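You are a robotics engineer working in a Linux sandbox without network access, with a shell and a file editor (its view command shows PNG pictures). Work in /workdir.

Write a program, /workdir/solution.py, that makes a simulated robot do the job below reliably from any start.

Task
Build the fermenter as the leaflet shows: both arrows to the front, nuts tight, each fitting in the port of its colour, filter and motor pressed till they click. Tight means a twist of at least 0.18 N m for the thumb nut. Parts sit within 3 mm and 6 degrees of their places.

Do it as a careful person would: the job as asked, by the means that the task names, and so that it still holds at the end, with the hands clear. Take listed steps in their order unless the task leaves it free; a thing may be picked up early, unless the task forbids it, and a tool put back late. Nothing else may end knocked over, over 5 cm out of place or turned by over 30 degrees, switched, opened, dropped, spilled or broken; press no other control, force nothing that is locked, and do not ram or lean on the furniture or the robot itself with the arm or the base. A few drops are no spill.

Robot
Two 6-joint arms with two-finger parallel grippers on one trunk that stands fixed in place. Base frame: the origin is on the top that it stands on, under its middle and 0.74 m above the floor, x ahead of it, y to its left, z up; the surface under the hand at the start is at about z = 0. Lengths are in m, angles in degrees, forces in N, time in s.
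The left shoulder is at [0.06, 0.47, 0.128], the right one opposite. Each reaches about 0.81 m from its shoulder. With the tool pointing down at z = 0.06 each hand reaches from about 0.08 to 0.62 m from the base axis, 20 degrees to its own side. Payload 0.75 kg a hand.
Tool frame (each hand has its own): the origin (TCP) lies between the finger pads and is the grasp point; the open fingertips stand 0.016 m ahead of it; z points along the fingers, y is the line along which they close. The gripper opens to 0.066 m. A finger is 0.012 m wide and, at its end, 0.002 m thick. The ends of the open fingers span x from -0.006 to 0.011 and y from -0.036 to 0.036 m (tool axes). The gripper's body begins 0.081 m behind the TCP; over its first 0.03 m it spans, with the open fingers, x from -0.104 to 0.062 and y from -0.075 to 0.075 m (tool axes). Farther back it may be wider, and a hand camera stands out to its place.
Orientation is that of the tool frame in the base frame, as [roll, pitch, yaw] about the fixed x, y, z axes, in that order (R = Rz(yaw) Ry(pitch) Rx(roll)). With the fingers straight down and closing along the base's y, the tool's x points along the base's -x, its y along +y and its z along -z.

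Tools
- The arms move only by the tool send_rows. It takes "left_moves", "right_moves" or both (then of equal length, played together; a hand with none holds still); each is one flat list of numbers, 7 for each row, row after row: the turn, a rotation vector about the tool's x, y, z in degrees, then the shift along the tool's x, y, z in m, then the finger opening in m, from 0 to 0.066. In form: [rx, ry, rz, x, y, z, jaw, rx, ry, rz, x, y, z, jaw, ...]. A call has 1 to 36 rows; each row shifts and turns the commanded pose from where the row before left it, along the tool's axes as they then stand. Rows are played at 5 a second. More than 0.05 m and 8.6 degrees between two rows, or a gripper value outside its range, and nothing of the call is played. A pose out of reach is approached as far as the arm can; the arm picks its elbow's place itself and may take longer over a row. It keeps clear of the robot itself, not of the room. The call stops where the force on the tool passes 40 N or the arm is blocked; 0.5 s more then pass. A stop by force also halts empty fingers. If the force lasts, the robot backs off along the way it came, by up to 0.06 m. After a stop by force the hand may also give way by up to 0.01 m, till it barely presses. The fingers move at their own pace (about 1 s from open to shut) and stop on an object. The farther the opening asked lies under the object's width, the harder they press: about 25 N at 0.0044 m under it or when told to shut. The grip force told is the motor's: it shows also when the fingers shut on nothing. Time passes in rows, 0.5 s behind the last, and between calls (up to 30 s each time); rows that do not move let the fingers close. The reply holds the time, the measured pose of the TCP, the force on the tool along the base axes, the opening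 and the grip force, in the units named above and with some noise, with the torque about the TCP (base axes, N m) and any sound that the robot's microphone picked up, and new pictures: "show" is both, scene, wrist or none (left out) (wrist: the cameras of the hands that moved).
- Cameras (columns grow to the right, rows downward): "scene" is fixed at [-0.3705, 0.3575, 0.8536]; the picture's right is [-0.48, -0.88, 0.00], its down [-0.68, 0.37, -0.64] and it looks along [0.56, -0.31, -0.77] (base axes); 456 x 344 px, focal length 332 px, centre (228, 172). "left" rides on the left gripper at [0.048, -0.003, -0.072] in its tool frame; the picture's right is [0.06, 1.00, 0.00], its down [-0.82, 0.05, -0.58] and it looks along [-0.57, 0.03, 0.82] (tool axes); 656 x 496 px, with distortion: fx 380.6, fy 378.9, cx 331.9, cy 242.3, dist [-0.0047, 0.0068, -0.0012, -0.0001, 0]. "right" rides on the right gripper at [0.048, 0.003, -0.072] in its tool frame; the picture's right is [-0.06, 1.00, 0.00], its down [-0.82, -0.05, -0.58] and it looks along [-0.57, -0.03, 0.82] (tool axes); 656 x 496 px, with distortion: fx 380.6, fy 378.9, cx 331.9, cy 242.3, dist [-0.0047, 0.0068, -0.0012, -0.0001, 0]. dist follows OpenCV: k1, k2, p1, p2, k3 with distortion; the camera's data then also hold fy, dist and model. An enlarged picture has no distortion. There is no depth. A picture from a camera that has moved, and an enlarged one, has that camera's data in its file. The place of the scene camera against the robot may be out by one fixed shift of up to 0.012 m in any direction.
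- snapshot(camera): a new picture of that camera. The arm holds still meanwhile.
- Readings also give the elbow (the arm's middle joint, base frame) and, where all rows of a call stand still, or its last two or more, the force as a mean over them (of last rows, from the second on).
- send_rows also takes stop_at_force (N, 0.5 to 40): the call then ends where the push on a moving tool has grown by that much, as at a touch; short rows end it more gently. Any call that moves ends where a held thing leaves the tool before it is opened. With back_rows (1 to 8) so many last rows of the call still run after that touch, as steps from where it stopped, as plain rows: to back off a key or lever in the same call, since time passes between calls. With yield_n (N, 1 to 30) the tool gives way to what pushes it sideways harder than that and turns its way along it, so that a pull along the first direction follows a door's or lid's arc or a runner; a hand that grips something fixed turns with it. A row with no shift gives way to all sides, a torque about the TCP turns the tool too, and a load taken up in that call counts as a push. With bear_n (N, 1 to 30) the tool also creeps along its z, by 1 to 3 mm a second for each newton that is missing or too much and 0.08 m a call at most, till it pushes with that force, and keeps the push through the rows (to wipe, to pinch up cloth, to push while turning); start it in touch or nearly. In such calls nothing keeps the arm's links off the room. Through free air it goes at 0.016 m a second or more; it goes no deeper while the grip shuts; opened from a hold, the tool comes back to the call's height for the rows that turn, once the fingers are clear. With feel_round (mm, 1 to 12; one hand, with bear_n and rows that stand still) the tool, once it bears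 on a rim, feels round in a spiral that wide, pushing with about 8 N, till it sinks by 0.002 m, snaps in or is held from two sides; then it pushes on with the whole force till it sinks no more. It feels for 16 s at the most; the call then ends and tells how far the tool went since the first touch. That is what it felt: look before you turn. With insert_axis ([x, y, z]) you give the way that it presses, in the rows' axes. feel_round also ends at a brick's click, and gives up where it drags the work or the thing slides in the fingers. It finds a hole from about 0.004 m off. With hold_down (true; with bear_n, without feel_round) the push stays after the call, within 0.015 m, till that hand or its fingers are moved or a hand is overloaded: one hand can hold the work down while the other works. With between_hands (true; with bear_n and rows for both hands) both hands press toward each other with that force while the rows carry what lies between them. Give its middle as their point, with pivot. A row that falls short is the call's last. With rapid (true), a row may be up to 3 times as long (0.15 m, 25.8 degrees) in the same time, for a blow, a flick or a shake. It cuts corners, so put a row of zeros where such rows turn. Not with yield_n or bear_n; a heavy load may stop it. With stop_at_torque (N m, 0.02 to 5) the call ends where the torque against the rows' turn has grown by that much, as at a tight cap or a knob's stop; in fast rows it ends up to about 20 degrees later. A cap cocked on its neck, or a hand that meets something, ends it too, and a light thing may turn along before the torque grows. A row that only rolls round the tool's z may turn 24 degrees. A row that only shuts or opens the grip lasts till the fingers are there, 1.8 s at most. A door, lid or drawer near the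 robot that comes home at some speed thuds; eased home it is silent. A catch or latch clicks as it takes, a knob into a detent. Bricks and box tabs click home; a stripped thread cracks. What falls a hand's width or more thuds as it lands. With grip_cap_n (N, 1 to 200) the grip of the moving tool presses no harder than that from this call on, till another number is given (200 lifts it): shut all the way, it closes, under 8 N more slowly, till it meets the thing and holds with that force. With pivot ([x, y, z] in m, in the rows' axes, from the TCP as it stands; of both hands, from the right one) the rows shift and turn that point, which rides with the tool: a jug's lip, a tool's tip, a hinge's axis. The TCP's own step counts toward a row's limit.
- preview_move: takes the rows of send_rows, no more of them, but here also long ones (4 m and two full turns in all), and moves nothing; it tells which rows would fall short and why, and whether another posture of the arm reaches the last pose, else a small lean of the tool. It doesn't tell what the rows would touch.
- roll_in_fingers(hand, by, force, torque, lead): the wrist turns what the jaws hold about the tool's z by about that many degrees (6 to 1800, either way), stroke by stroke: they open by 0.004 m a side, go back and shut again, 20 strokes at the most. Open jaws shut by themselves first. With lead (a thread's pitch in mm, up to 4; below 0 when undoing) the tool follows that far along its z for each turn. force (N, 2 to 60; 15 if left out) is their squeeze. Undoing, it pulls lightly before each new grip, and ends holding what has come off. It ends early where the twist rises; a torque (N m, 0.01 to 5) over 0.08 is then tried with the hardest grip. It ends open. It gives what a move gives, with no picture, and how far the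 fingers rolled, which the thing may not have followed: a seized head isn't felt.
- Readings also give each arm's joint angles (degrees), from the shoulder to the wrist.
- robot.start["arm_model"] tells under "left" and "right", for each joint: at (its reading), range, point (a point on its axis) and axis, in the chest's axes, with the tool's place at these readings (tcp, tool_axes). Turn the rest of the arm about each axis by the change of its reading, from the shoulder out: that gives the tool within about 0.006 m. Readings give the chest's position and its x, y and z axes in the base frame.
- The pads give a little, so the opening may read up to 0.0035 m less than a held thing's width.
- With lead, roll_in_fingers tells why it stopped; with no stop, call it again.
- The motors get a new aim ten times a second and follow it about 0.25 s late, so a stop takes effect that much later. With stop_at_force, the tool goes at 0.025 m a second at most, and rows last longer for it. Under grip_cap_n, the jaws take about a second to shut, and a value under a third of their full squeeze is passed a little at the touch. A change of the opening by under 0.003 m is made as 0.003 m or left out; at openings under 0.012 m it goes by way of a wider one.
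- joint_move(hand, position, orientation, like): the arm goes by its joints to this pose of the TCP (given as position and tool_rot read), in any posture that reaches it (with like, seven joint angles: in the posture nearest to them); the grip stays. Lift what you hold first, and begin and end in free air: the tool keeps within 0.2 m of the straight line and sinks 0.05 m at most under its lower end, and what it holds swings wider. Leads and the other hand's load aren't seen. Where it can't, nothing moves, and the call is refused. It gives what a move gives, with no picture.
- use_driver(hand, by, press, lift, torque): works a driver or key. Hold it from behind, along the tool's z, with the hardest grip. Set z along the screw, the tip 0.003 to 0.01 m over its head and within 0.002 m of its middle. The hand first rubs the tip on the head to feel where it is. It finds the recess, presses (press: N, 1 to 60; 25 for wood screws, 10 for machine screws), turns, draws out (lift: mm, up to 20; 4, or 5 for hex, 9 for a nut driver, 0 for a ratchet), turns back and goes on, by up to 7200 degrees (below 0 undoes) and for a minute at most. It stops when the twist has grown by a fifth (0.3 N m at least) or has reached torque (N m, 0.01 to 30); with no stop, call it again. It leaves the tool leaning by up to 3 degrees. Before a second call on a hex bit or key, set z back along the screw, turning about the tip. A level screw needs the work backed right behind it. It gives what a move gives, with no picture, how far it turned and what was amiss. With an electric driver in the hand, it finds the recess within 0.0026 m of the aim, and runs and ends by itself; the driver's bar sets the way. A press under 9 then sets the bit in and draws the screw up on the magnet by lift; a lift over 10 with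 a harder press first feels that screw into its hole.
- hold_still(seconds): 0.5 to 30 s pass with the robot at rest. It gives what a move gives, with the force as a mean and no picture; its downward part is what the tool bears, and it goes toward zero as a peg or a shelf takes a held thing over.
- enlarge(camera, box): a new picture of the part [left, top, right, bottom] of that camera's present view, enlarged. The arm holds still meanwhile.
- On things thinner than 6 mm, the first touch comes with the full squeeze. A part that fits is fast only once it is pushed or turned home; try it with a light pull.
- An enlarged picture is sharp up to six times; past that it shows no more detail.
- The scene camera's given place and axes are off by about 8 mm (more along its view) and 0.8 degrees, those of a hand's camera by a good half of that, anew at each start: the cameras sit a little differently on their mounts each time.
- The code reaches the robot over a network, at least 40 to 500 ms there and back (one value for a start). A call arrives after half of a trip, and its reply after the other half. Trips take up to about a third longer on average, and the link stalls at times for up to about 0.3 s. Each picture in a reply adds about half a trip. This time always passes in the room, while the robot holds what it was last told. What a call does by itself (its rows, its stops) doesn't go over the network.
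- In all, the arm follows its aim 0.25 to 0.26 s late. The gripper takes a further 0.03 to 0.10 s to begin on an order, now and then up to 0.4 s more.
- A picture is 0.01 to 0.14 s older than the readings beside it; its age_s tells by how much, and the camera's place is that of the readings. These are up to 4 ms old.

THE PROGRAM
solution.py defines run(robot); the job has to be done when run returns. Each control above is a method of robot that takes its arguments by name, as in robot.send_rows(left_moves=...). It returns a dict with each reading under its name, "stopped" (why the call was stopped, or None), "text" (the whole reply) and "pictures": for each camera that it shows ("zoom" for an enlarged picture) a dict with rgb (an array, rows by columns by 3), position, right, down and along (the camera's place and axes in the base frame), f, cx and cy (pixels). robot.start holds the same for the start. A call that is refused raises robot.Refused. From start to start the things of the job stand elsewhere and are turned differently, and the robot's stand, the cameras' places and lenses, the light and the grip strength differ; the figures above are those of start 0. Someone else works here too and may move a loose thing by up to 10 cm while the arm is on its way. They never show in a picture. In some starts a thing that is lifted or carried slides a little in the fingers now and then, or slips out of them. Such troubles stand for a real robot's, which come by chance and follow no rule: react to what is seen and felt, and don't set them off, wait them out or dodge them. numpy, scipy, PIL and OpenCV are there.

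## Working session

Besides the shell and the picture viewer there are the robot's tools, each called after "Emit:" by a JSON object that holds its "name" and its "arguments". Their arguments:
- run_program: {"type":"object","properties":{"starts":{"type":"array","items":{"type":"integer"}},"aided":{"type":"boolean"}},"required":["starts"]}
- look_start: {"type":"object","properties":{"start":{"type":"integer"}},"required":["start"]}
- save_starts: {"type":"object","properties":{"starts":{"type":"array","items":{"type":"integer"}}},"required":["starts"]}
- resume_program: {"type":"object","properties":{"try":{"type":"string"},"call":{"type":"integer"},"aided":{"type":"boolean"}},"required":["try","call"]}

Start 0 reads:
time_s: 0.0
left_position: [0.3001, 0.4705, 0.3143]
left_tool_rot: [-180.0, -0.8, -180.0]
left_contact_force: [0.0, 0.4, 0.8]
left_torque: [-0.02, 0.04, -0.03]
left_width: 0.066
left_grasp_force: 0.0
left_joint angles: [-0.2, -19.7, 0.0, 93.5, 0.0, 107.0, -0.2]
left_elbow: [0.0151, 0.4701, 0.431]
right_position: [0.2999, -0.3643, 0.3192]
right_tool_rot: [-179.6, -0.6, 180.0]
right_contact_force: [0.0, 0.1, -0.3]
right_torque: [-0.01, -0.08, 0.03]
right_width: 0.066
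right_grasp_force: 0.0
right_joint angles: [23.8, -15.5, 0.0, 88.9, -0.1, 107.4, 23.7]
right_elbow: [0.0391, -0.4791, 0.433]
chest position: [-0.0001, 0.0, 0.128]
chest axes: [[1.0, 0.0, 0.0], [0.0, 1.0, 0.0], [0.0, 0.0, 1.0]]
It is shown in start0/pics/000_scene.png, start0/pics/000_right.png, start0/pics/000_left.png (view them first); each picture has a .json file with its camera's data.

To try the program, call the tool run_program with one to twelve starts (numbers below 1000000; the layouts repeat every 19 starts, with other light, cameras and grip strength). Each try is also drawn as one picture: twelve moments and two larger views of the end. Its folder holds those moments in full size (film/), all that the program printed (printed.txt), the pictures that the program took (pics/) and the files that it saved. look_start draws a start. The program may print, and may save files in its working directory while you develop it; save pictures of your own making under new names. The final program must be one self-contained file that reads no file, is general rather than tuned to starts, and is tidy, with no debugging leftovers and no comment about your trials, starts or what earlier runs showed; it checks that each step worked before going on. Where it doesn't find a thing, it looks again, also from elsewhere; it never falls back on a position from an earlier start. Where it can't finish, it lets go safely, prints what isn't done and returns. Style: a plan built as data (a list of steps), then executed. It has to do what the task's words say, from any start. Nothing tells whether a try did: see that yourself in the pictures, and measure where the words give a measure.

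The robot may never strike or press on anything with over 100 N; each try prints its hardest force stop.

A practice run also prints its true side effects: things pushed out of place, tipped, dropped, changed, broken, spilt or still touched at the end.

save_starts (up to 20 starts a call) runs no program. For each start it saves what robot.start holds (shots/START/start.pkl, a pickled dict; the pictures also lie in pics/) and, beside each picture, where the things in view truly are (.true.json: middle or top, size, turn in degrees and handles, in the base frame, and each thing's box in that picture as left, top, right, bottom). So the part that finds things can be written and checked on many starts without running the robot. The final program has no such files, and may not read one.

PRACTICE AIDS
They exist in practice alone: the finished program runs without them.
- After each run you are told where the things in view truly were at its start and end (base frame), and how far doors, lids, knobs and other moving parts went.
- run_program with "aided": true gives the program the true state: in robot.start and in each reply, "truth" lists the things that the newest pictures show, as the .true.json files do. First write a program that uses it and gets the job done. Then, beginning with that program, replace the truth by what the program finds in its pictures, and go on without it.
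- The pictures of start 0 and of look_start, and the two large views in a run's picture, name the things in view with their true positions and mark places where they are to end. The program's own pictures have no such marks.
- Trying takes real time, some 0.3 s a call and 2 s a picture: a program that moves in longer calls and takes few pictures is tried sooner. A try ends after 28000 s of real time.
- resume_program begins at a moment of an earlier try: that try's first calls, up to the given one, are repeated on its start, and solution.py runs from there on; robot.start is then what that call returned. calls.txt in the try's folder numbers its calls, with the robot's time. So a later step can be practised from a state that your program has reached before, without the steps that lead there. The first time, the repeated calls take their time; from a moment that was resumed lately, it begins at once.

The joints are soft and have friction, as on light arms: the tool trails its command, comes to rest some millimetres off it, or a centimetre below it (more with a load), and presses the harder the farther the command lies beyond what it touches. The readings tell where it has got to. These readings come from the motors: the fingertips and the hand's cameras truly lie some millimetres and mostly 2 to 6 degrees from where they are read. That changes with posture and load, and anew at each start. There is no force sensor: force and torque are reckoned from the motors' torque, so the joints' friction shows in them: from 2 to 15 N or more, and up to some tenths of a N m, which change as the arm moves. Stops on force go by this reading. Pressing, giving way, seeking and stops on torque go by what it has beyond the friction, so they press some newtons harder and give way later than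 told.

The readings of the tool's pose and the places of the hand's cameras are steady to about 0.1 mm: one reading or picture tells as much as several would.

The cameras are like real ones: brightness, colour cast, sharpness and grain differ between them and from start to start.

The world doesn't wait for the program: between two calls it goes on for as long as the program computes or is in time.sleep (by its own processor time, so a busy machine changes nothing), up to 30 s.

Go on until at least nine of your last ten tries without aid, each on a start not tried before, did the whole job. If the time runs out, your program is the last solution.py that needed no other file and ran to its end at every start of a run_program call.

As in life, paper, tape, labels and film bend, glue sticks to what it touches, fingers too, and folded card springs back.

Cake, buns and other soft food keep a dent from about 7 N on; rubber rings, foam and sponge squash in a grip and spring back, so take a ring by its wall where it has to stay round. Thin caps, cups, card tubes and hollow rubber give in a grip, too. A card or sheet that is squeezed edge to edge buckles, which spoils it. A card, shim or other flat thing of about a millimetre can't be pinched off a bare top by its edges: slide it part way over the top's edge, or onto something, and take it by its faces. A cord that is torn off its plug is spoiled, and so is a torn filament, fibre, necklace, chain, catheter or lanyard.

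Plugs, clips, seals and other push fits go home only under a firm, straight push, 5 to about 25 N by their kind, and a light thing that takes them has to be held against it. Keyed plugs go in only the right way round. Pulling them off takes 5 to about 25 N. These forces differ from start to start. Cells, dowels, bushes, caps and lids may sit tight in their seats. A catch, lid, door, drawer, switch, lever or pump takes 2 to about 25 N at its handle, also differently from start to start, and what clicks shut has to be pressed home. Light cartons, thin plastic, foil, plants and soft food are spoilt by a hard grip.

```bash
cd /workdir && ls -laR . | head -50 && cat start0/pics/*.json; nproc; free -g; python3 -V
```

```text
.:
total 16
drwxr-xr-x  4 agent agent 4096 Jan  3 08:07 .
drwxr-xr-x 22 root  root  4096 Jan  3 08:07 ..
drwxr-xr-x  2 agent agent 4096 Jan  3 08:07 pics
drwxr-xr-x  3 agent agent 4096 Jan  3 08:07 start0

./pics:
total 8
drwxr-xr-x 2 agent agent 4096 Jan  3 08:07 .
drwxr-xr-x 4 agent agent 4096 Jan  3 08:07 ..

./start0:
total 12
drwxr-xr-x 3 agent agent 4096 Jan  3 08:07 .
drwxr-xr-x 4 agent agent 4096 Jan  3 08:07 ..
drwxr-xr-x 2 agent agent 4096 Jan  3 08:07 pics

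./start0/pics:
total 1000
drwxr-xr-x 2 agent agent   4096 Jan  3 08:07 .
drwxr-xr-x 3 agent agent   4096 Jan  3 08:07 ..
-rw-r--r-- 1 agent agent    274 Jan  1  1970 000_left.json
-rw-r--r-- 1 agent agent 391370 Jan  1  1970 000_left.png
-rw-r--r-- 1 agent agent    279 Jan  1  1970 000_right.json
-rw-r--r-- 1 agent agent 333082 Jan  1  1970 000_right.png
-rw-r--r-- 1 agent agent    197 Jan  1  1970 000_scene.json
-rw-r--r-- 1 agent agent 273501 Jan  1  1970 000_scene.png
{"position": [0.2548, 0.4685, 0.3854], "right": [-0.0596, 0.9982, 0.0], "down": [0.8249, 0.0492, 0.5631], "along": [0.5621, 0.0336, -0.8264], "f": 380.6, "cx": 331.9, "cy": 242.3, "fy": 378.9, "dist": [-0.0047, 0.0068, -0.0012, -0.0001, 0], "model": "radial", "age_s": 0.11}{"position": [0.2538, -0.3606, 0.3917], "right": [0.0594, 0.9982, -0.008], "down": [0.8228, -0.0445, 0.5665], "along": [0.5652, -0.0403, -0.824], "f": 380.6, "cx": 331.9, "cy": 242.3, "fy": 378.9, "dist": [-0.0047, 0.0068, -0.0012, -0.0001, 0], "model": "radial", "age_s": 0.106}{"position": [-0.3705, 0.3575, 0.8536], "right": [-0.4807, -0.8769, 0.0], "down": [-0.675, 0.37, -0.6383], "along": [0.5597, -0.3069, -0.7698], "f": 331.9, "cx": 228.0, "cy": 172.0, "age_s": 0.119}2
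               total        used        free      shared  buff/cache   available
Mem:               3           0           3           0           0           3
Swap:              0           0           0
Python 3.13.15
```

View /workdir/start0/pics/000_scene.png

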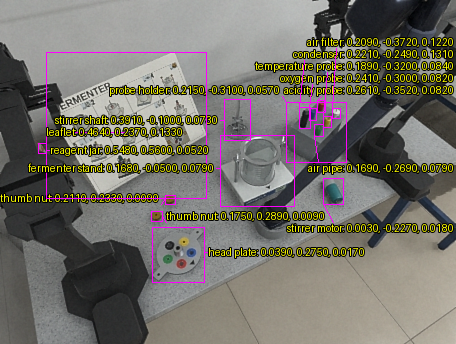

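View /workdir/start0/pics/000_right.png

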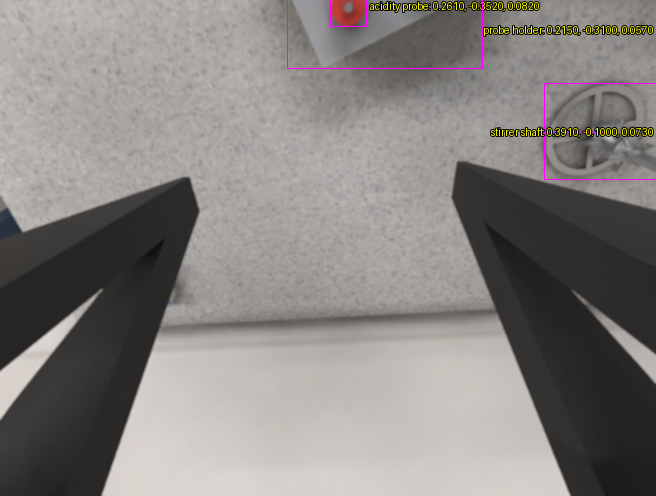

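View /workdir/start0/pics/000_left.png

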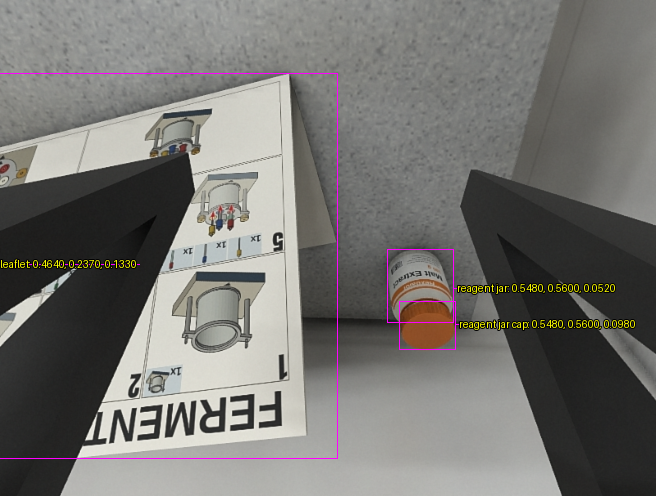

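Emit:
{"name": "save_starts", "arguments": {"starts": [0,1,2,3,4,5,6,7,8,9,10,11,12,13,14,15,16,17,18,19]}}

```text
shots/0: start.pkl, pics/000_scene.true.json, pics/000_right.true.json, pics/000_left.true.json
shots/1: start.pkl, pics/000_scene.true.json, pics/000_right.true.json, pics/000_left.true.json
shots/2: start.pkl, pics/000_scene.true.json, pics/000_right.true.json, pics/000_left.true.json
shots/3: start.pkl, pics/000_scene.true.json, pics/000_right.true.json, pics/000_left.true.json
shots/4: start.pkl, pics/000_scene.true.json, pics/000_right.true.json, pics/000_left.true.json
shots/5: start.pkl, pics/000_scene.true.json, pics/000_right.true.json, pics/000_left.true.json
shots/6: start.pkl, pics/000_scene.true.json, pics/000_right.true.json, pics/000_left.true.json
shots/7: start.pkl, pics/000_scene.true.json, pics/000_right.true.json, pics/000_left.true.json
shots/8: start.pkl, pics/000_scene.true.json, pics/000_right.true.json, pics/000_left.true.json
shots/9: start.pkl, pics/000_scene.true.json, pics/000_right.true.json, pics/000_left.true.json
shots/10: start.pkl, pics/000_scene.true.json, pics/000_right.true.json, pics/000_left.true.json
shots/11: start.pkl, pics/000_scene.true.json, pics/000_right.true.json, pics/000_left.true.json
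shots/12: start.pkl, pics/000_scene.true.json, pics/000_right.true.json, pics/000_left.true.json
shots/13: start.pkl, pics/000_scene.true.json, pics/000_right.true.json, pics/000_left.true.json
shots/14: start.pkl, pics/000_scene.true.json, pics/000_right.true.json, pics/000_left.true.json
shots/15: start.pkl, pics/000_scene.true.json, pics/000_right.true.json, pics/000_left.true.json
shots/16: start.pkl, pics/000_scene.true.json, pics/000_right.true.json, pics/000_left.true.json
shots/17: start.pkl, pics/000_scene.true.json, pics/000_right.true.json, pics/000_left.true.json
shots/18: start.pkl, pics/000_scene.true.json, pics/000_right.true.json, pics/000_left.true.json
shots/19: start.pkl, pics/000_scene.true.json, pics/000_right.true.json, pics/000_left.true.json
```

```bash
cd /workdir && ls -R shots/0; cat shots/0/pics/000_scene.true.json; python3 -c "
import pickle,pprint
s=pickle.load(open('shots/0/start.pkl','rb'))
for k,v in s.items():
    if k=='pictures':
        for c,p in v.items(): print(c,{a:(b if a!='rgb' else b.shape) for a,b in p.items()})
    else: print(k,':',v)
"; python3 -c "import cv2,scipy,numpy; print(cv2.__version__,scipy.__version__,numpy.__version__)"; pip list 2>/dev/null
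```

```text
shots/0:
pics
start.pkl

shots/0/pics:
000_left.json
000_left.png
000_left.true.json
000_right.json
000_right.png
000_right.true.json
000_scene.json
000_scene.png
000_scene.true.json
{"time_s": 0.0, "things": [{"name": "stirrer shaft", "centre": [0.391, -0.1, 0.073], "size": [0.094, 0.094, 0.146], "yaw": -80.0, "tilt": 0, "foot_top_z": [0.0, 0.146], "box": [224, 99, 250, 140]}, {"name": "head plate", "centre": [0.039, 0.275, 0.017], "size": [0.18, 0.12, 0.034], "yaw": -65.0, "tilt": 0, "foot_top_z": [0.0, 0.034], "box": [152, 227, 204, 282]}, {"name": "acidity probe", "centre": [0.261, -0.352, 0.082], "size": [0.02, 0.02, 0.125], "yaw": -69.0, "tilt": 0, "foot_top_z": [0.019, 0.144], "box": [317, 100, 325, 112]}, {"name": "oxygen probe", "centre": [0.241, -0.3, 0.082], "size": [0.02, 0.02, 0.125], "yaw": -69.0, "tilt": 0, "foot_top_z": [0.019, 0.144], "box": [309, 108, 316, 120]}, {"name": "temperature probe", "centre": [0.189, -0.32, 0.084], "size": [0.02, 0.02, 0.12], "yaw": -69.0, "tilt": 0, "foot_top_z": [0.024, 0.144], "box": [323, 116, 331, 127]}, {"name": "air pipe", "centre": [0.169, -0.269, 0.079], "size": [0.02, 0.02, 0.13], "yaw": -69.0, "tilt": 0, "foot_top_z": [0.014, 0.144], "box": [314, 124, 323, 136]}, {"name": "condenser", "centre": [0.221, -0.249, 0.131], "size": [0.023, 0.023, 0.094], "yaw": -69.0, "tilt": 0, "foot_top_z": [0.084, 0.178], "box": [299, 107, 310, 128]}, {"name": "thumb nut", "centre": [0.211, 0.233, 0.009], "size": [0.027, 0.027, 0.017], "yaw": 49.0, "tilt": 0, "foot_top_z": [0.0, 0.017], "box": [165, 195, 175, 204]}, {"name": "thumb nut", "centre": [0.175, 0.289, 0.009], "size": [0.027, 0.027, 0.017], "yaw": -161.0, "tilt": 0, "foot_top_z": [0.0, 0.017], "box": [151, 211, 162, 221]}, {"name": "air filter", "centre": [0.209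, -0.372, 0.122], "size": [0.025, 0.025, 0.035], "yaw": 111.0, "tilt": 0, "foot_top_z": [0.104, 0.139], "box": [332, 108, 340, 118]}, {"name": "stirrer motor", "centre": [0.003, -0.227, 0.018], "size": [0.036, 0.036, 0.083], "yaw": 164.0, "tilt": 90, "foot_top_z": [0.0, 0.036], "box": [323, 178, 343, 204]}, {"name": "probe holder", "centre": [0.215, -0.31, 0.057], "size": [0.17, 0.11, 0.113], "yaw": -69.0, "tilt": 0, "foot_top_z": [0.0, 0.113], "box": [286, 102, 346, 162]}, {"name": "reagent jar cap", "centre": [0.548, 0.56, 0.098], "size": [0.053, 0.053, 0.018], "yaw": -75.0, "tilt": 0, "foot_top_z": [0.089, 0.107]}, {"name": "leaflet", "centre": [0.464, 0.237, 0.133], "size": [0.42, 0.193, 0.265], "yaw": -76.0, "tilt": 0, "foot_top_z": [0.0, 0.265], "box": [46, 52, 206, 198]}, {"name": "reagent jar", "centre": [0.548, 0.56, 0.052], "size": [0.066, 0.066, 0.103], "yaw": -75.0, "tilt": 0, "foot_top_z": [0.0, 0.103], "box": [38, 143, 46, 153]}, {"name": "fermenter stand", "centre": [0.168, -0.05, 0.079], "size": [0.19, 0.16, 0.159], "yaw": -90.0, "tilt": 0, "foot_top_z": [0.0, 0.159], "box": [220, 135, 294, 206]}]}stopped : None
text : time_s: 0.0
left_position: [0.3001, 0.4705, 0.3143]
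left_tool_rot: [-180.0, -0.8, -180.0]
left_contact_force: [0.0, 0.4, 0.8]
left_torque: [-0.02, 0.04, -0.03]
left_width: 0.066
left_grasp_force: 0.0
left_joint angles: [-0.2, -19.7, 0.0, 93.5, 0.0, 107.0, -0.2]
left_elbow: [0.0151, 0.4701, 0.431]
right_position: [0.2999, -0.3643, 0.3192]
right_tool_rot: [-179.6, -0.6, 180.0]
right_contact_force: [0.0, 0.1, -0.3]
right_torque: [-0.01, -0.08, 0.03]
right_width: 0.066
right_grasp_force: 0.0
right_joint angles: [23.8, -15.5, 0.0, 88.9, -0.1, 107.4, 23.7]
right_elbow: [0.0391, -0.4791, 0.433]
chest position: [-0.0001, 0.0, 0.128]
chest axes: [[1.0, 0.0, 0.0], [0.0, 1.0, 0.0], [0.0, 0.0, 1.0]]
time_s : 0.0
left_position : [0.3001, 0.4705, 0.3143]
left_tool_rot : [-180.0, -0.8, -180.0]
left_contact_force : [0.0, 0.4, 0.8]
left_torque : [-0.02, 0.04, -0.03]
left_width : 0.066
left_grasp_force : 0.0
left_joint angles : [-0.2, -19.7, 0.0, 93.5, 0.0, 107.0, -0.2]
left_elbow : [0.0151, 0.4701, 0.431]
right_position : [0.2999, -0.3643, 0.3192]
right_tool_rot : [-179.6, -0.6, 180.0]
right_contact_force : [0.0, 0.1, -0.3]
right_torque : [-0.01, -0.08, 0.03]
right_width : 0.066
right_grasp_force : 0.0
right_joint angles : [23.8, -15.5, 0.0, 88.9, -0.1, 107.4, 23.7]
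right_elbow : [0.0391, -0.4791, 0.433]
chest position : [-0.0001, 0.0, 0.128]
chest axes : [[1.0, 0.0, 0.0], [0.0, 1.0, 0.0], [0.0, 0.0, 1.0]]
scene {'position': array([-0.3705,  0.3575,  0.8536]), 'right': array([-0.4807, -0.8769,  0.    ]), 'down': array([-0.675 ,  0.37  , -0.6383]), 'along': array([ 0.5597, -0.3069, -0.7698]), 'f': 331.9, 'cx': 228.0, 'cy': 172.0, 'age_s': 0.119, 'rgb': (344, 456, 3)}
right {'position': array([ 0.2538, -0.3606,  0.3917]), 'right': array([ 0.0594,  0.9982, -0.008 ]), 'down': array([ 0.8228, -0.0445,  0.5665]), 'along': array([ 0.5652, -0.0403, -0.824 ]), 'f': 380.6, 'cx': 331.9, 'cy': 242.3, 'fy': 378.9, 'dist': array([-0.0047,  0.0068, -0.0012, -0.0001,  0.    ]), 'model': 'radial', 'age_s': 0.106, 'rgb': (496, 656, 3)}
left {'position': array([0.2548, 0.4685, 0.3854]), 'right': array([-0.0596,  0.9982,  0.    ]), 'down': array([0.8249, 0.0492, 0.5631]), 'along': array([ 0.5621,  0.0336, -0.8264]), 'f': 380.6, 'cx': 331.9, 'cy': 242.3, 'fy': 378.9, 'dist': array([-0.0047,  0.0068, -0.0012, -0.0001,  0.    ]), 'model': 'radial', 'age_s': 0.11, 'rgb': (496, 656, 3)}
arm_model : {'left': {'at': [-0.18, -19.7, 0.0, 93.52, 0.04, 107.01, -0.23], 'range': [[-175.0, 175.0], [-104.0, 70.0], [0.0, 0.0], [2.0, 178.0], [-175.0, 175.0], [-105.0, 126.0], [-175.0, 175.0]], 'point': [[0.06, 0.47, -0.048], [0.06, 0.47, 0.0], [0.06, 0.47, 0.0], [0.015, 0.4699, 0.3026], [0.207, 0.4705, 0.3583], [0.3031, 0.4708, 0.3861], [0.3016, 0.4707, 0.2814]], 'axis': [[0.0, 0.0, -1.0], [-0.0032, 1.0, 0.0], [0.0, 0.0, 0.0], [-0.0032, 1.0, 0.0], [-0.9604, -0.0031, -0.2785], [-0.003, 1.0, -0.0007], [0.0146, 0.0007, 0.9999]], 'slides': [False, False, False, False, False, False, False], 'tcp': [0.3002, 0.4706, 0.1864], 'tool_axes': [[-0.9999, 0.0003, 0.0138], [0.0003, 1.0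, -0.0007], [-0.0138, -0.0007, -0.9999]]}, 'right': {'at': [23.84, -15.52, 0.0, 88.88, -0.12, 107.37, 23.73], 'range': [[-175.0, 175.0], [-104.0, 70.0], [0.0, 0.0], [2.0, 178.0], [-175.0, 175.0], [-105.0, 126.0], [-175.0, 175.0]], 'point': [[0.06, -0.47, -0.048], [0.06, -0.47, 0.0], [0.06, -0.47, 0.0], [0.0391, -0.4793, 0.305], [0.2143, -0.4018, 0.3623], [0.302, -0.3631, 0.391], [0.3008, -0.3638, 0.2862]], 'axis': [[0.0, 0.0, 1.0], [-0.4042, 0.9147, 0.0], [0.0, 0.0, 0.0], [-0.4042, 0.9147, 0.0], [0.8764, 0.3872, 0.2864], [-0.4036, 0.9149, -0.002], [-0.0108, -0.007, -0.9999]], 'slides': [False, False, False, False, False, False, False], 'tcp': [0.2999, -0.3645, 0.1912], 'tool_axes': [[-1.0, -0.0005, 0.01], [-0.0006, 1.0, -0.007], [-0.01, -0.007, -0.9999]]}}
4.12.0 1.16.1 2.3.5
```

```bash
cd /workdir && mkdir -p dev out && cat > dev/mont.py <<'E'
import pickle,numpy as np,cv2,json
ims=[]
for i in range(20):
    s=pickle.load(open(f'shots/{i}/start.pkl','rb'))
    im=s['pictures']['scene']['rgb'][:,:,::-1].copy()
    cv2.putText(im,str(i),(5,20),0,0.7,(0,0,255),2)
    ims.append(im)
for k in range(2):
    rows=[np.hstack(ims[k*12+r*4:k*12+r*4+4]) for r in range(3 if k==0 else 2)]
    cv2.imwrite(f'out/m{k}.png',np.vstack(rows))
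for i in range(20):
    t=json.load(open(f'shots/{i}/pics/000_scene.true.json'))['things']
    s=pickle.load(open(f'shots/{i}/start.pkl','rb'))
    print('---',i,s['left_position'],s['right_position'],s['pictures']['scene']['position'],s['chest position'])
    for x in t: print('  ',x['name'],x['centre'],x['size'],x['yaw'],x['tilt'],x['foot_top_z'],{k:v for k,v in x.items() if k not in('name','centre','size','yaw','tilt','foot_top_z','box')})
E
python3 dev/mont.py > out/layouts.txt; head -120 out/layouts.txt
```

```text
--- 0 [0.3001, 0.4705, 0.3143] [0.2999, -0.3643, 0.3192] [-0.3705  0.3575  0.8536] [-0.0001, 0.0, 0.128]
   stirrer shaft [0.391, -0.1, 0.073] [0.094, 0.094, 0.146] -80.0 0 [0.0, 0.146] {}
   head plate [0.039, 0.275, 0.017] [0.18, 0.12, 0.034] -65.0 0 [0.0, 0.034] {}
   acidity probe [0.261, -0.352, 0.082] [0.02, 0.02, 0.125] -69.0 0 [0.019, 0.144] {}
   oxygen probe [0.241, -0.3, 0.082] [0.02, 0.02, 0.125] -69.0 0 [0.019, 0.144] {}
   temperature probe [0.189, -0.32, 0.084] [0.02, 0.02, 0.12] -69.0 0 [0.024, 0.144] {}
   air pipe [0.169, -0.269, 0.079] [0.02, 0.02, 0.13] -69.0 0 [0.014, 0.144] {}
   condenser [0.221, -0.249, 0.131] [0.023, 0.023, 0.094] -69.0 0 [0.084, 0.178] {}
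   thumb nut [0.211, 0.233, 0.009] [0.027, 0.027, 0.017] 49.0 0 [0.0, 0.017] {}
   thumb nut [0.175, 0.289, 0.009] [0.027, 0.027, 0.017] -161.0 0 [0.0, 0.017] {}
   air filter [0.209, -0.372, 0.122] [0.025, 0.025, 0.035] 111.0 0 [0.104, 0.139] {}
   stirrer motor [0.003, -0.227, 0.018] [0.036, 0.036, 0.083] 164.0 90 [0.0, 0.036] {}
   probe holder [0.215, -0.31, 0.057] [0.17, 0.11, 0.113] -69.0 0 [0.0, 0.113] {}
   reagent jar cap [0.548, 0.56, 0.098] [0.053, 0.053, 0.018] -75.0 0 [0.089, 0.107] {}
   leaflet [0.464, 0.237, 0.133] [0.42, 0.193, 0.265] -76.0 0 [0.0, 0.265] {}
   reagent jar [0.548, 0.56, 0.052] [0.066, 0.066, 0.103] -75.0 0 [0.0, 0.103] {}
   fermenter stand [0.168, -0.05, 0.079] [0.19, 0.16, 0.159] -90.0 0 [0.0, 0.159] {}
--- 1 [0.3959, 0.4692, 0.2615] [0.344, -0.4582, 0.2674] [-0.2911  0.6839  1.2254] [0.0001, 0.0001, 0.1279]
   stirrer shaft [0.278, 0.176, 0.073] [0.094, 0.094, 0.146] -12.0 0 [0.0, 0.146] {}
   head plate [0.06, 0.198, 0.017] [0.18, 0.12, 0.034] 100.0 0 [0.0, 0.034] {}
   acidity probe [0.247, -0.389, 0.082] [0.02, 0.02, 0.125] -84.0 0 [0.019, 0.144] {}
   oxygen probe [0.241, -0.335, 0.082] [0.02, 0.02, 0.125] -84.0 0 [0.019, 0.144] {}
   temperature probe [0.186, -0.341, 0.084] [0.02, 0.02, 0.12] -84.0 0 [0.024, 0.144] {}
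   air pipe [0.18, -0.286, 0.079] [0.02, 0.02, 0.13] -84.0 0 [0.014, 0.144] {}
   condenser [0.235, -0.28, 0.131] [0.023, 0.023, 0.094] -84.0 0 [0.084, 0.178] {}
   thumb nut [0.15, 0.347, 0.009] [0.027, 0.027, 0.017] -88.0 0 [0.0, 0.017] {}
   thumb nut [0.18, 0.295, 0.009] [0.027, 0.027, 0.017] 129.0 0 [0.0, 0.017] {}
   air filter [0.192, -0.395, 0.122] [0.025, 0.025, 0.035] 96.0 0 [0.104, 0.139] {}
   stirrer motor [0.035, -0.254, 0.018] [0.036, 0.036, 0.083] 71.0 90 [0.0, 0.036] {}
   reagent jar cap [0.548, 0.56, 0.098] [0.053, 0.053, 0.018] -75.0 0 [0.089, 0.107] {}
   probe holder [0.213, -0.338, 0.057] [0.17, 0.11, 0.113] -84.0 0 [0.0, 0.113] {}
   reagent jar [0.548, 0.56, 0.052] [0.066, 0.066, 0.103] -75.0 0 [0.0, 0.103] {}
   glass slide carton [0.548, -0.63, 0.014] [0.08, 0.058, 0.028] -83.0 0 [0.0, 0.028] {}
   leaflet [0.491, 0.164, 0.133] [0.42, 0.193, 0.265] -85.0 0 [0.0, 0.265] {}
--- 2 [0.3002, 0.4698, 0.3116] [0.2734, -0.3776, 0.3154] [-0.2425 -0.4335  0.8416] [0.0001, -0.0002, 0.128]
   stirrer shaft [0.214, 0.162, 0.073] [0.094, 0.094, 0.146] 39.0 0 [0.0, 0.146] {}
   head plate [0.012, 0.25, 0.017] [0.18, 0.12, 0.034] -62.0 0 [0.0, 0.034] {}
   acidity probe [0.29, -0.343, 0.082] [0.02, 0.02, 0.125] -79.0 0 [0.019, 0.144] {}
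   oxygen probe [0.28, -0.289, 0.082] [0.02, 0.02, 0.125] -79.0 0 [0.019, 0.144] {}
   temperature probe [0.225, -0.3, 0.084] [0.02, 0.02, 0.12] -79.0 0 [0.024, 0.144] {}
   air pipe [0.215, -0.245, 0.079] [0.02, 0.02, 0.13] -79.0 0 [0.014, 0.144] {}
   condenser [0.27, -0.235, 0.131] [0.023, 0.023, 0.094] -79.0 0 [0.084, 0.178] {}
   thumb nut [0.16, 0.282, 0.009] [0.027, 0.027, 0.017] -53.0 0 [0.0, 0.017] {}
   thumb nut [0.218, 0.264, 0.009] [0.027, 0.027, 0.017] 89.0 0 [0.0, 0.017] {}
   air filter [0.235, -0.354, 0.122] [0.025, 0.025, 0.035] 101.0 0 [0.104, 0.139] {}
   stirrer motor [0.02, -0.248, 0.018] [0.036, 0.036, 0.083] 19.0 90 [0.0, 0.036] {}
   probe holder [0.252, -0.294, 0.057] [0.17, 0.11, 0.113] -79.0 0 [0.0, 0.113] {}
   reagent jar cap [0.548, 0.56, 0.098] [0.053, 0.053, 0.018] -75.0 0 [0.089, 0.107] {}
   reagent jar [0.548, 0.56, 0.052] [0.066, 0.066, 0.103] -75.0 0 [0.0, 0.103] {}
   leaflet [0.505, 0.167, 0.133] [0.42, 0.193, 0.265] -90.0 0 [0.0, 0.265] {}
--- 3 [0.3007, 0.4695, 0.325] [0.2696, -0.3205, 0.355] [-0.2825  0.5448  0.7883] [-0.0001, 0.0002, 0.1279]
   stirrer shaft [0.319, 0.0, 0.073] [0.094, 0.094, 0.146] 88.0 0 [0.0, 0.146] {}
   head plate [0.035, 0.268, 0.017] [0.18, 0.12, 0.034] 136.0 0 [0.0, 0.034] {}
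   acidity probe [0.257, -0.327, 0.082] [0.02, 0.02, 0.125] -89.0 0 [0.019, 0.144] {}
   oxygen probe [0.256, -0.272, 0.082] [0.02, 0.02, 0.125] -89.0 0 [0.019, 0.144] {}
   temperature probe [0.2, -0.273, 0.084] [0.02, 0.02, 0.12] -89.0 0 [0.024, 0.144] {}
   air pipe [0.199, -0.218, 0.079] [0.02, 0.02, 0.13] -89.0 0 [0.014, 0.144] {}
   condenser [0.255, -0.217, 0.131] [0.023, 0.023, 0.094] -89.0 0 [0.084, 0.178] {}
   thumb nut [0.279, 0.19, 0.009] [0.027, 0.027, 0.017] 96.0 0 [0.0, 0.017] {}
   thumb nut [0.234, 0.25, 0.009] [0.027, 0.027, 0.017] 66.0 0 [0.0, 0.017] {}
   air filter [0.201, -0.328, 0.122] [0.025, 0.025, 0.035] 91.0 0 [0.104, 0.139] {}
   stirrer motor [0.095, -0.195, 0.018] [0.036, 0.036, 0.083] 20.0 90 [0.0, 0.036] {}
   probe holder [0.228, -0.273, 0.057] [0.17, 0.11, 0.113] -89.0 0 [0.0, 0.113] {}
   reagent jar cap [0.548, 0.56, 0.098] [0.053, 0.053, 0.018] -75.0 0 [0.089, 0.107] {}
   reagent jar [0.548, 0.56, 0.052] [0.066, 0.066, 0.103] -75.0 0 [0.0, 0.103] {}
   leaflet [0.502, 0.177, 0.133] [0.42, 0.193, 0.265] -88.0 0 [0.0, 0.265] {}
   fermenter stand [0.168, -0.05, 0.079] [0.19, 0.16, 0.159] -90.0 0 [0.0, 0.159] {}
--- 4 [0.3005, 0.4704, 0.3245] [0.2708, -0.3196, 0.3585] [-0.0578  0.5284  0.9234] [-0.0001, -0.0001, 0.128]
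   stirrer shaft [0.235, 0.379, 0.073] [0.094, 0.094, 0.146] -152.0 0 [0.0, 0.146] {}
   head plate [0.075, 0.161, 0.017] [0.18, 0.12, 0.034] 173.0 0 [0.0, 0.034] {}
   acidity probe [0.21, -0.364, 0.082] [0.02, 0.02, 0.125] -126.0 0 [0.019, 0.144] {}
   oxygen probe [0.243, -0.32, 0.082] [0.02, 0.02, 0.125] -126.0 0 [0.019, 0.144] {}
   temperature probe [0.197, -0.287, 0.084] [0.02, 0.02, 0.12] -126.0 0 [0.024, 0.144] {}
   air pipe [0.23, -0.243, 0.079] [0.02, 0.02, 0.13] -126.0 0 [0.014, 0.144] {}
   condenser [0.275, -0.275, 0.131] [0.023, 0.023, 0.094] -126.0 0 [0.084, 0.178] {}
   thumb nut [0.091, 0.279, 0.009] [0.027, 0.027, 0.017] 98.0 0 [0.0, 0.017] {}
   thumb nut [0.218, 0.209, 0.009] [0.027, 0.027, 0.017] 161.0 0 [0.0, 0.017] {}
   air filter [0.165, -0.332, 0.122] [0.025, 0.025, 0.035] 54.0 0 [0.104, 0.139] {}
   stirrer motor [0.009, -0.178, 0.018] [0.036, 0.036, 0.083] 41.0 90 [0.0, 0.036] {}
   probe holder [0.22, -0.304, 0.057] [0.17, 0.11, 0.113] -126.0 0 [0.0, 0.113] {}
   reagent jar cap [0.548, 0.56, 0.098] [0.053, 0.053, 0.018] -75.0 0 [0.089, 0.107] {}
   reagent jar [0.548, 0.56, 0.052] [0.066, 0.066, 0.103] -75.0 0 [0.0, 0.103] {}
   leaflet [0.458, 0.154, 0.133] [0.42, 0.193, 0.265] -104.0 0 [0.0, 0.265] {}
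   fermenter stand [0.168, -0.05, 0.079] [0.19, 0.16, 0.159] -90.0 0 [0.0, 0.159] {}
--- 5 [0.3403, 0.094, 0.2657] [0.3219, -0.1445, 0.2662] [-0.5094  0.4641  0.6556] [-0.0002, -0.0001, 0.1282]
   stirrer shaft [0.19, 0.284, 0.073] [0.094, 0.094, 0.146] -65.0 0 [0.0, 0.146] {}
   head plate [0.018, 0.277, 0.017] [0.18, 0.12, 0.034] -114.0 0 [0.0, 0.034] {}
   acidity probe [0.332, -0.281, 0.082] [0.02, 0.02, 0.125] -72.0 0 [0.019, 0.144] {}
   oxygen probe [0.314, -0.229, 0.082] [0.02, 0.02, 0.125] -72.0 0 [0.019, 0.144] {}
   temperature probe [0.261, -0.247, 0.084] [0.02, 0.02, 0.12] -72.0 0 [0.024, 0.144] {}
   air pipe [0.244, -0.195, 0.079] [0.02, 0.02, 0.13] -72.0 0 [0.014, 0.144] {}
   condenser [0.297, -0.177, 0.131] [0.023, 0.023, 0.094] -72.0 0 [0.084, 0.178] {}
   thumb nut [0.184, 0.4, 0.009] [0.027, 0.027, 0.017] 147.0 0 [0.0, 0.017] {}
   thumb nut [0.24, 0.378, 0.009] [0.027, 0.027, 0.017] 77.0 0 [0.0, 0.017] {}
   air filter [0.279, -0.299, 0.122] [0.025, 0.025, 0.035] 108.0 0 [0.104, 0.139] {}
   stirrer motor [0.096, -0.184, 0.018] [0.036, 0.036, 0.083] 106.0 90 [0.0, 0.036] {}
   probe holder [0.288, -0.238, 0.057] [0.17, 0.11, 0.113] -72.0 0 [0.0, 0.113] {}
   fermenter stand [0.168, 0.05, 0.079] [0.19, 0.16, 0.159] -90.0 0 [0.0, 0.159] {}
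   leaflet [0.452, 0.331, 0.133] [0.42, 0.193, 0.265] -76.0 0 [0.0, 0.265] {}
--- 6 [0.3958, 0.4711, 0.261] [0.3111, -0.3209, 0.2673] [-0.2266  0.4335  0.9485] [-0.0, -0.0, 0.1277]
   stirrer shaft [0.232, 0.174, 0.073] [0.094, 0.094, 0.146] 70.0 0 [0.0, 0.146] {}
   head plate [0.046, 0.16, 0.017] [0.18, 0.12, 0.034] 17.0 0 [0.0, 0.034] {}
   acidity probe [0.25, -0.354, 0.082] [0.02, 0.02, 0.125] -119.0 0 [0.019, 0.144] {}
   oxygen probe [0.277, -0.306, 0.082] [0.02, 0.02, 0.125] -119.0 0 [0.019, 0.144] {}
   temperature probe [0.228, -0.279, 0.084] [0.02, 0.02, 0.12] -119.0 0 [0.024, 0.144] {}
   air pipe [0.255, -0.231, 0.079] [0.02, 0.02, 0.13] -119.0 0 [0.014, 0.144] {}
   condenser [0.304, -0.258, 0.131] [0.023, 0.023, 0.094] -119.0 0 [0.084, 0.178] {}
   thumb nut [0.177, 0.303, 0.009] [0.027, 0.027, 0.017] 84.0 0 [0.0, 0.017] {}
   thumb nut [0.229, 0.34, 0.009] [0.027, 0.027, 0.017] -70.0 0 [0.0, 0.017] {}
   air filter [0.201, -0.327, 0.122] [0.025, 0.025, 0.035] 61.0 0 [0.104, 0.139] {}
   stirrer motor [0.002, -0.207, 0.018] [0.036, 0.036, 0.083] 169.0 90 [0.0, 0.036] {}
   probe holder [0.252, -0.293, 0.057] [0.17, 0.11, 0.113] -119.0 0 [0.0, 0.113] {}
   reagent jar cap [0.548, 0.56, 0.098] [0.053, 0.053, 0.018] -75.0 0 [0.089, 0.107] {}
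   reagent jar [0.548, 0.56, 0.052] [0.066, 0.066, 0.103] -75.0 0 [0.0, 0.103] {}
   fermenter stand [0.168, -0.05, 0.079] [0.19, 0.16, 0.159] -90.0 0 [0.0, 0.159] {}
   leaflet [0.479, 0.138, 0.133] [0.42, 0.193, 0.265] -83.0 0 [0.0, 0.265] {}
--- 7 [0.3004, 0.4696, 0.3223] [0.3071, -0.3435, 0.3262] [-0.1459  0.4688  0.9395] [0.0, 0.0, 0.1279]
   stirrer shaft [0.327, -0.113, 0.073] [0.094, 0.094, 0.146] -101.0 0 [0.0, 0.146] {}
   head plate [0.163, 0.149, 0.017] [0.18, 0.12, 0.034] 3.0 0 [0.0, 0.034] {}
   acidity probe [0.265, -0.37, 0.082] [0.02, 0.02, 0.125] -114.0 0 [0.019, 0.144] {}
```

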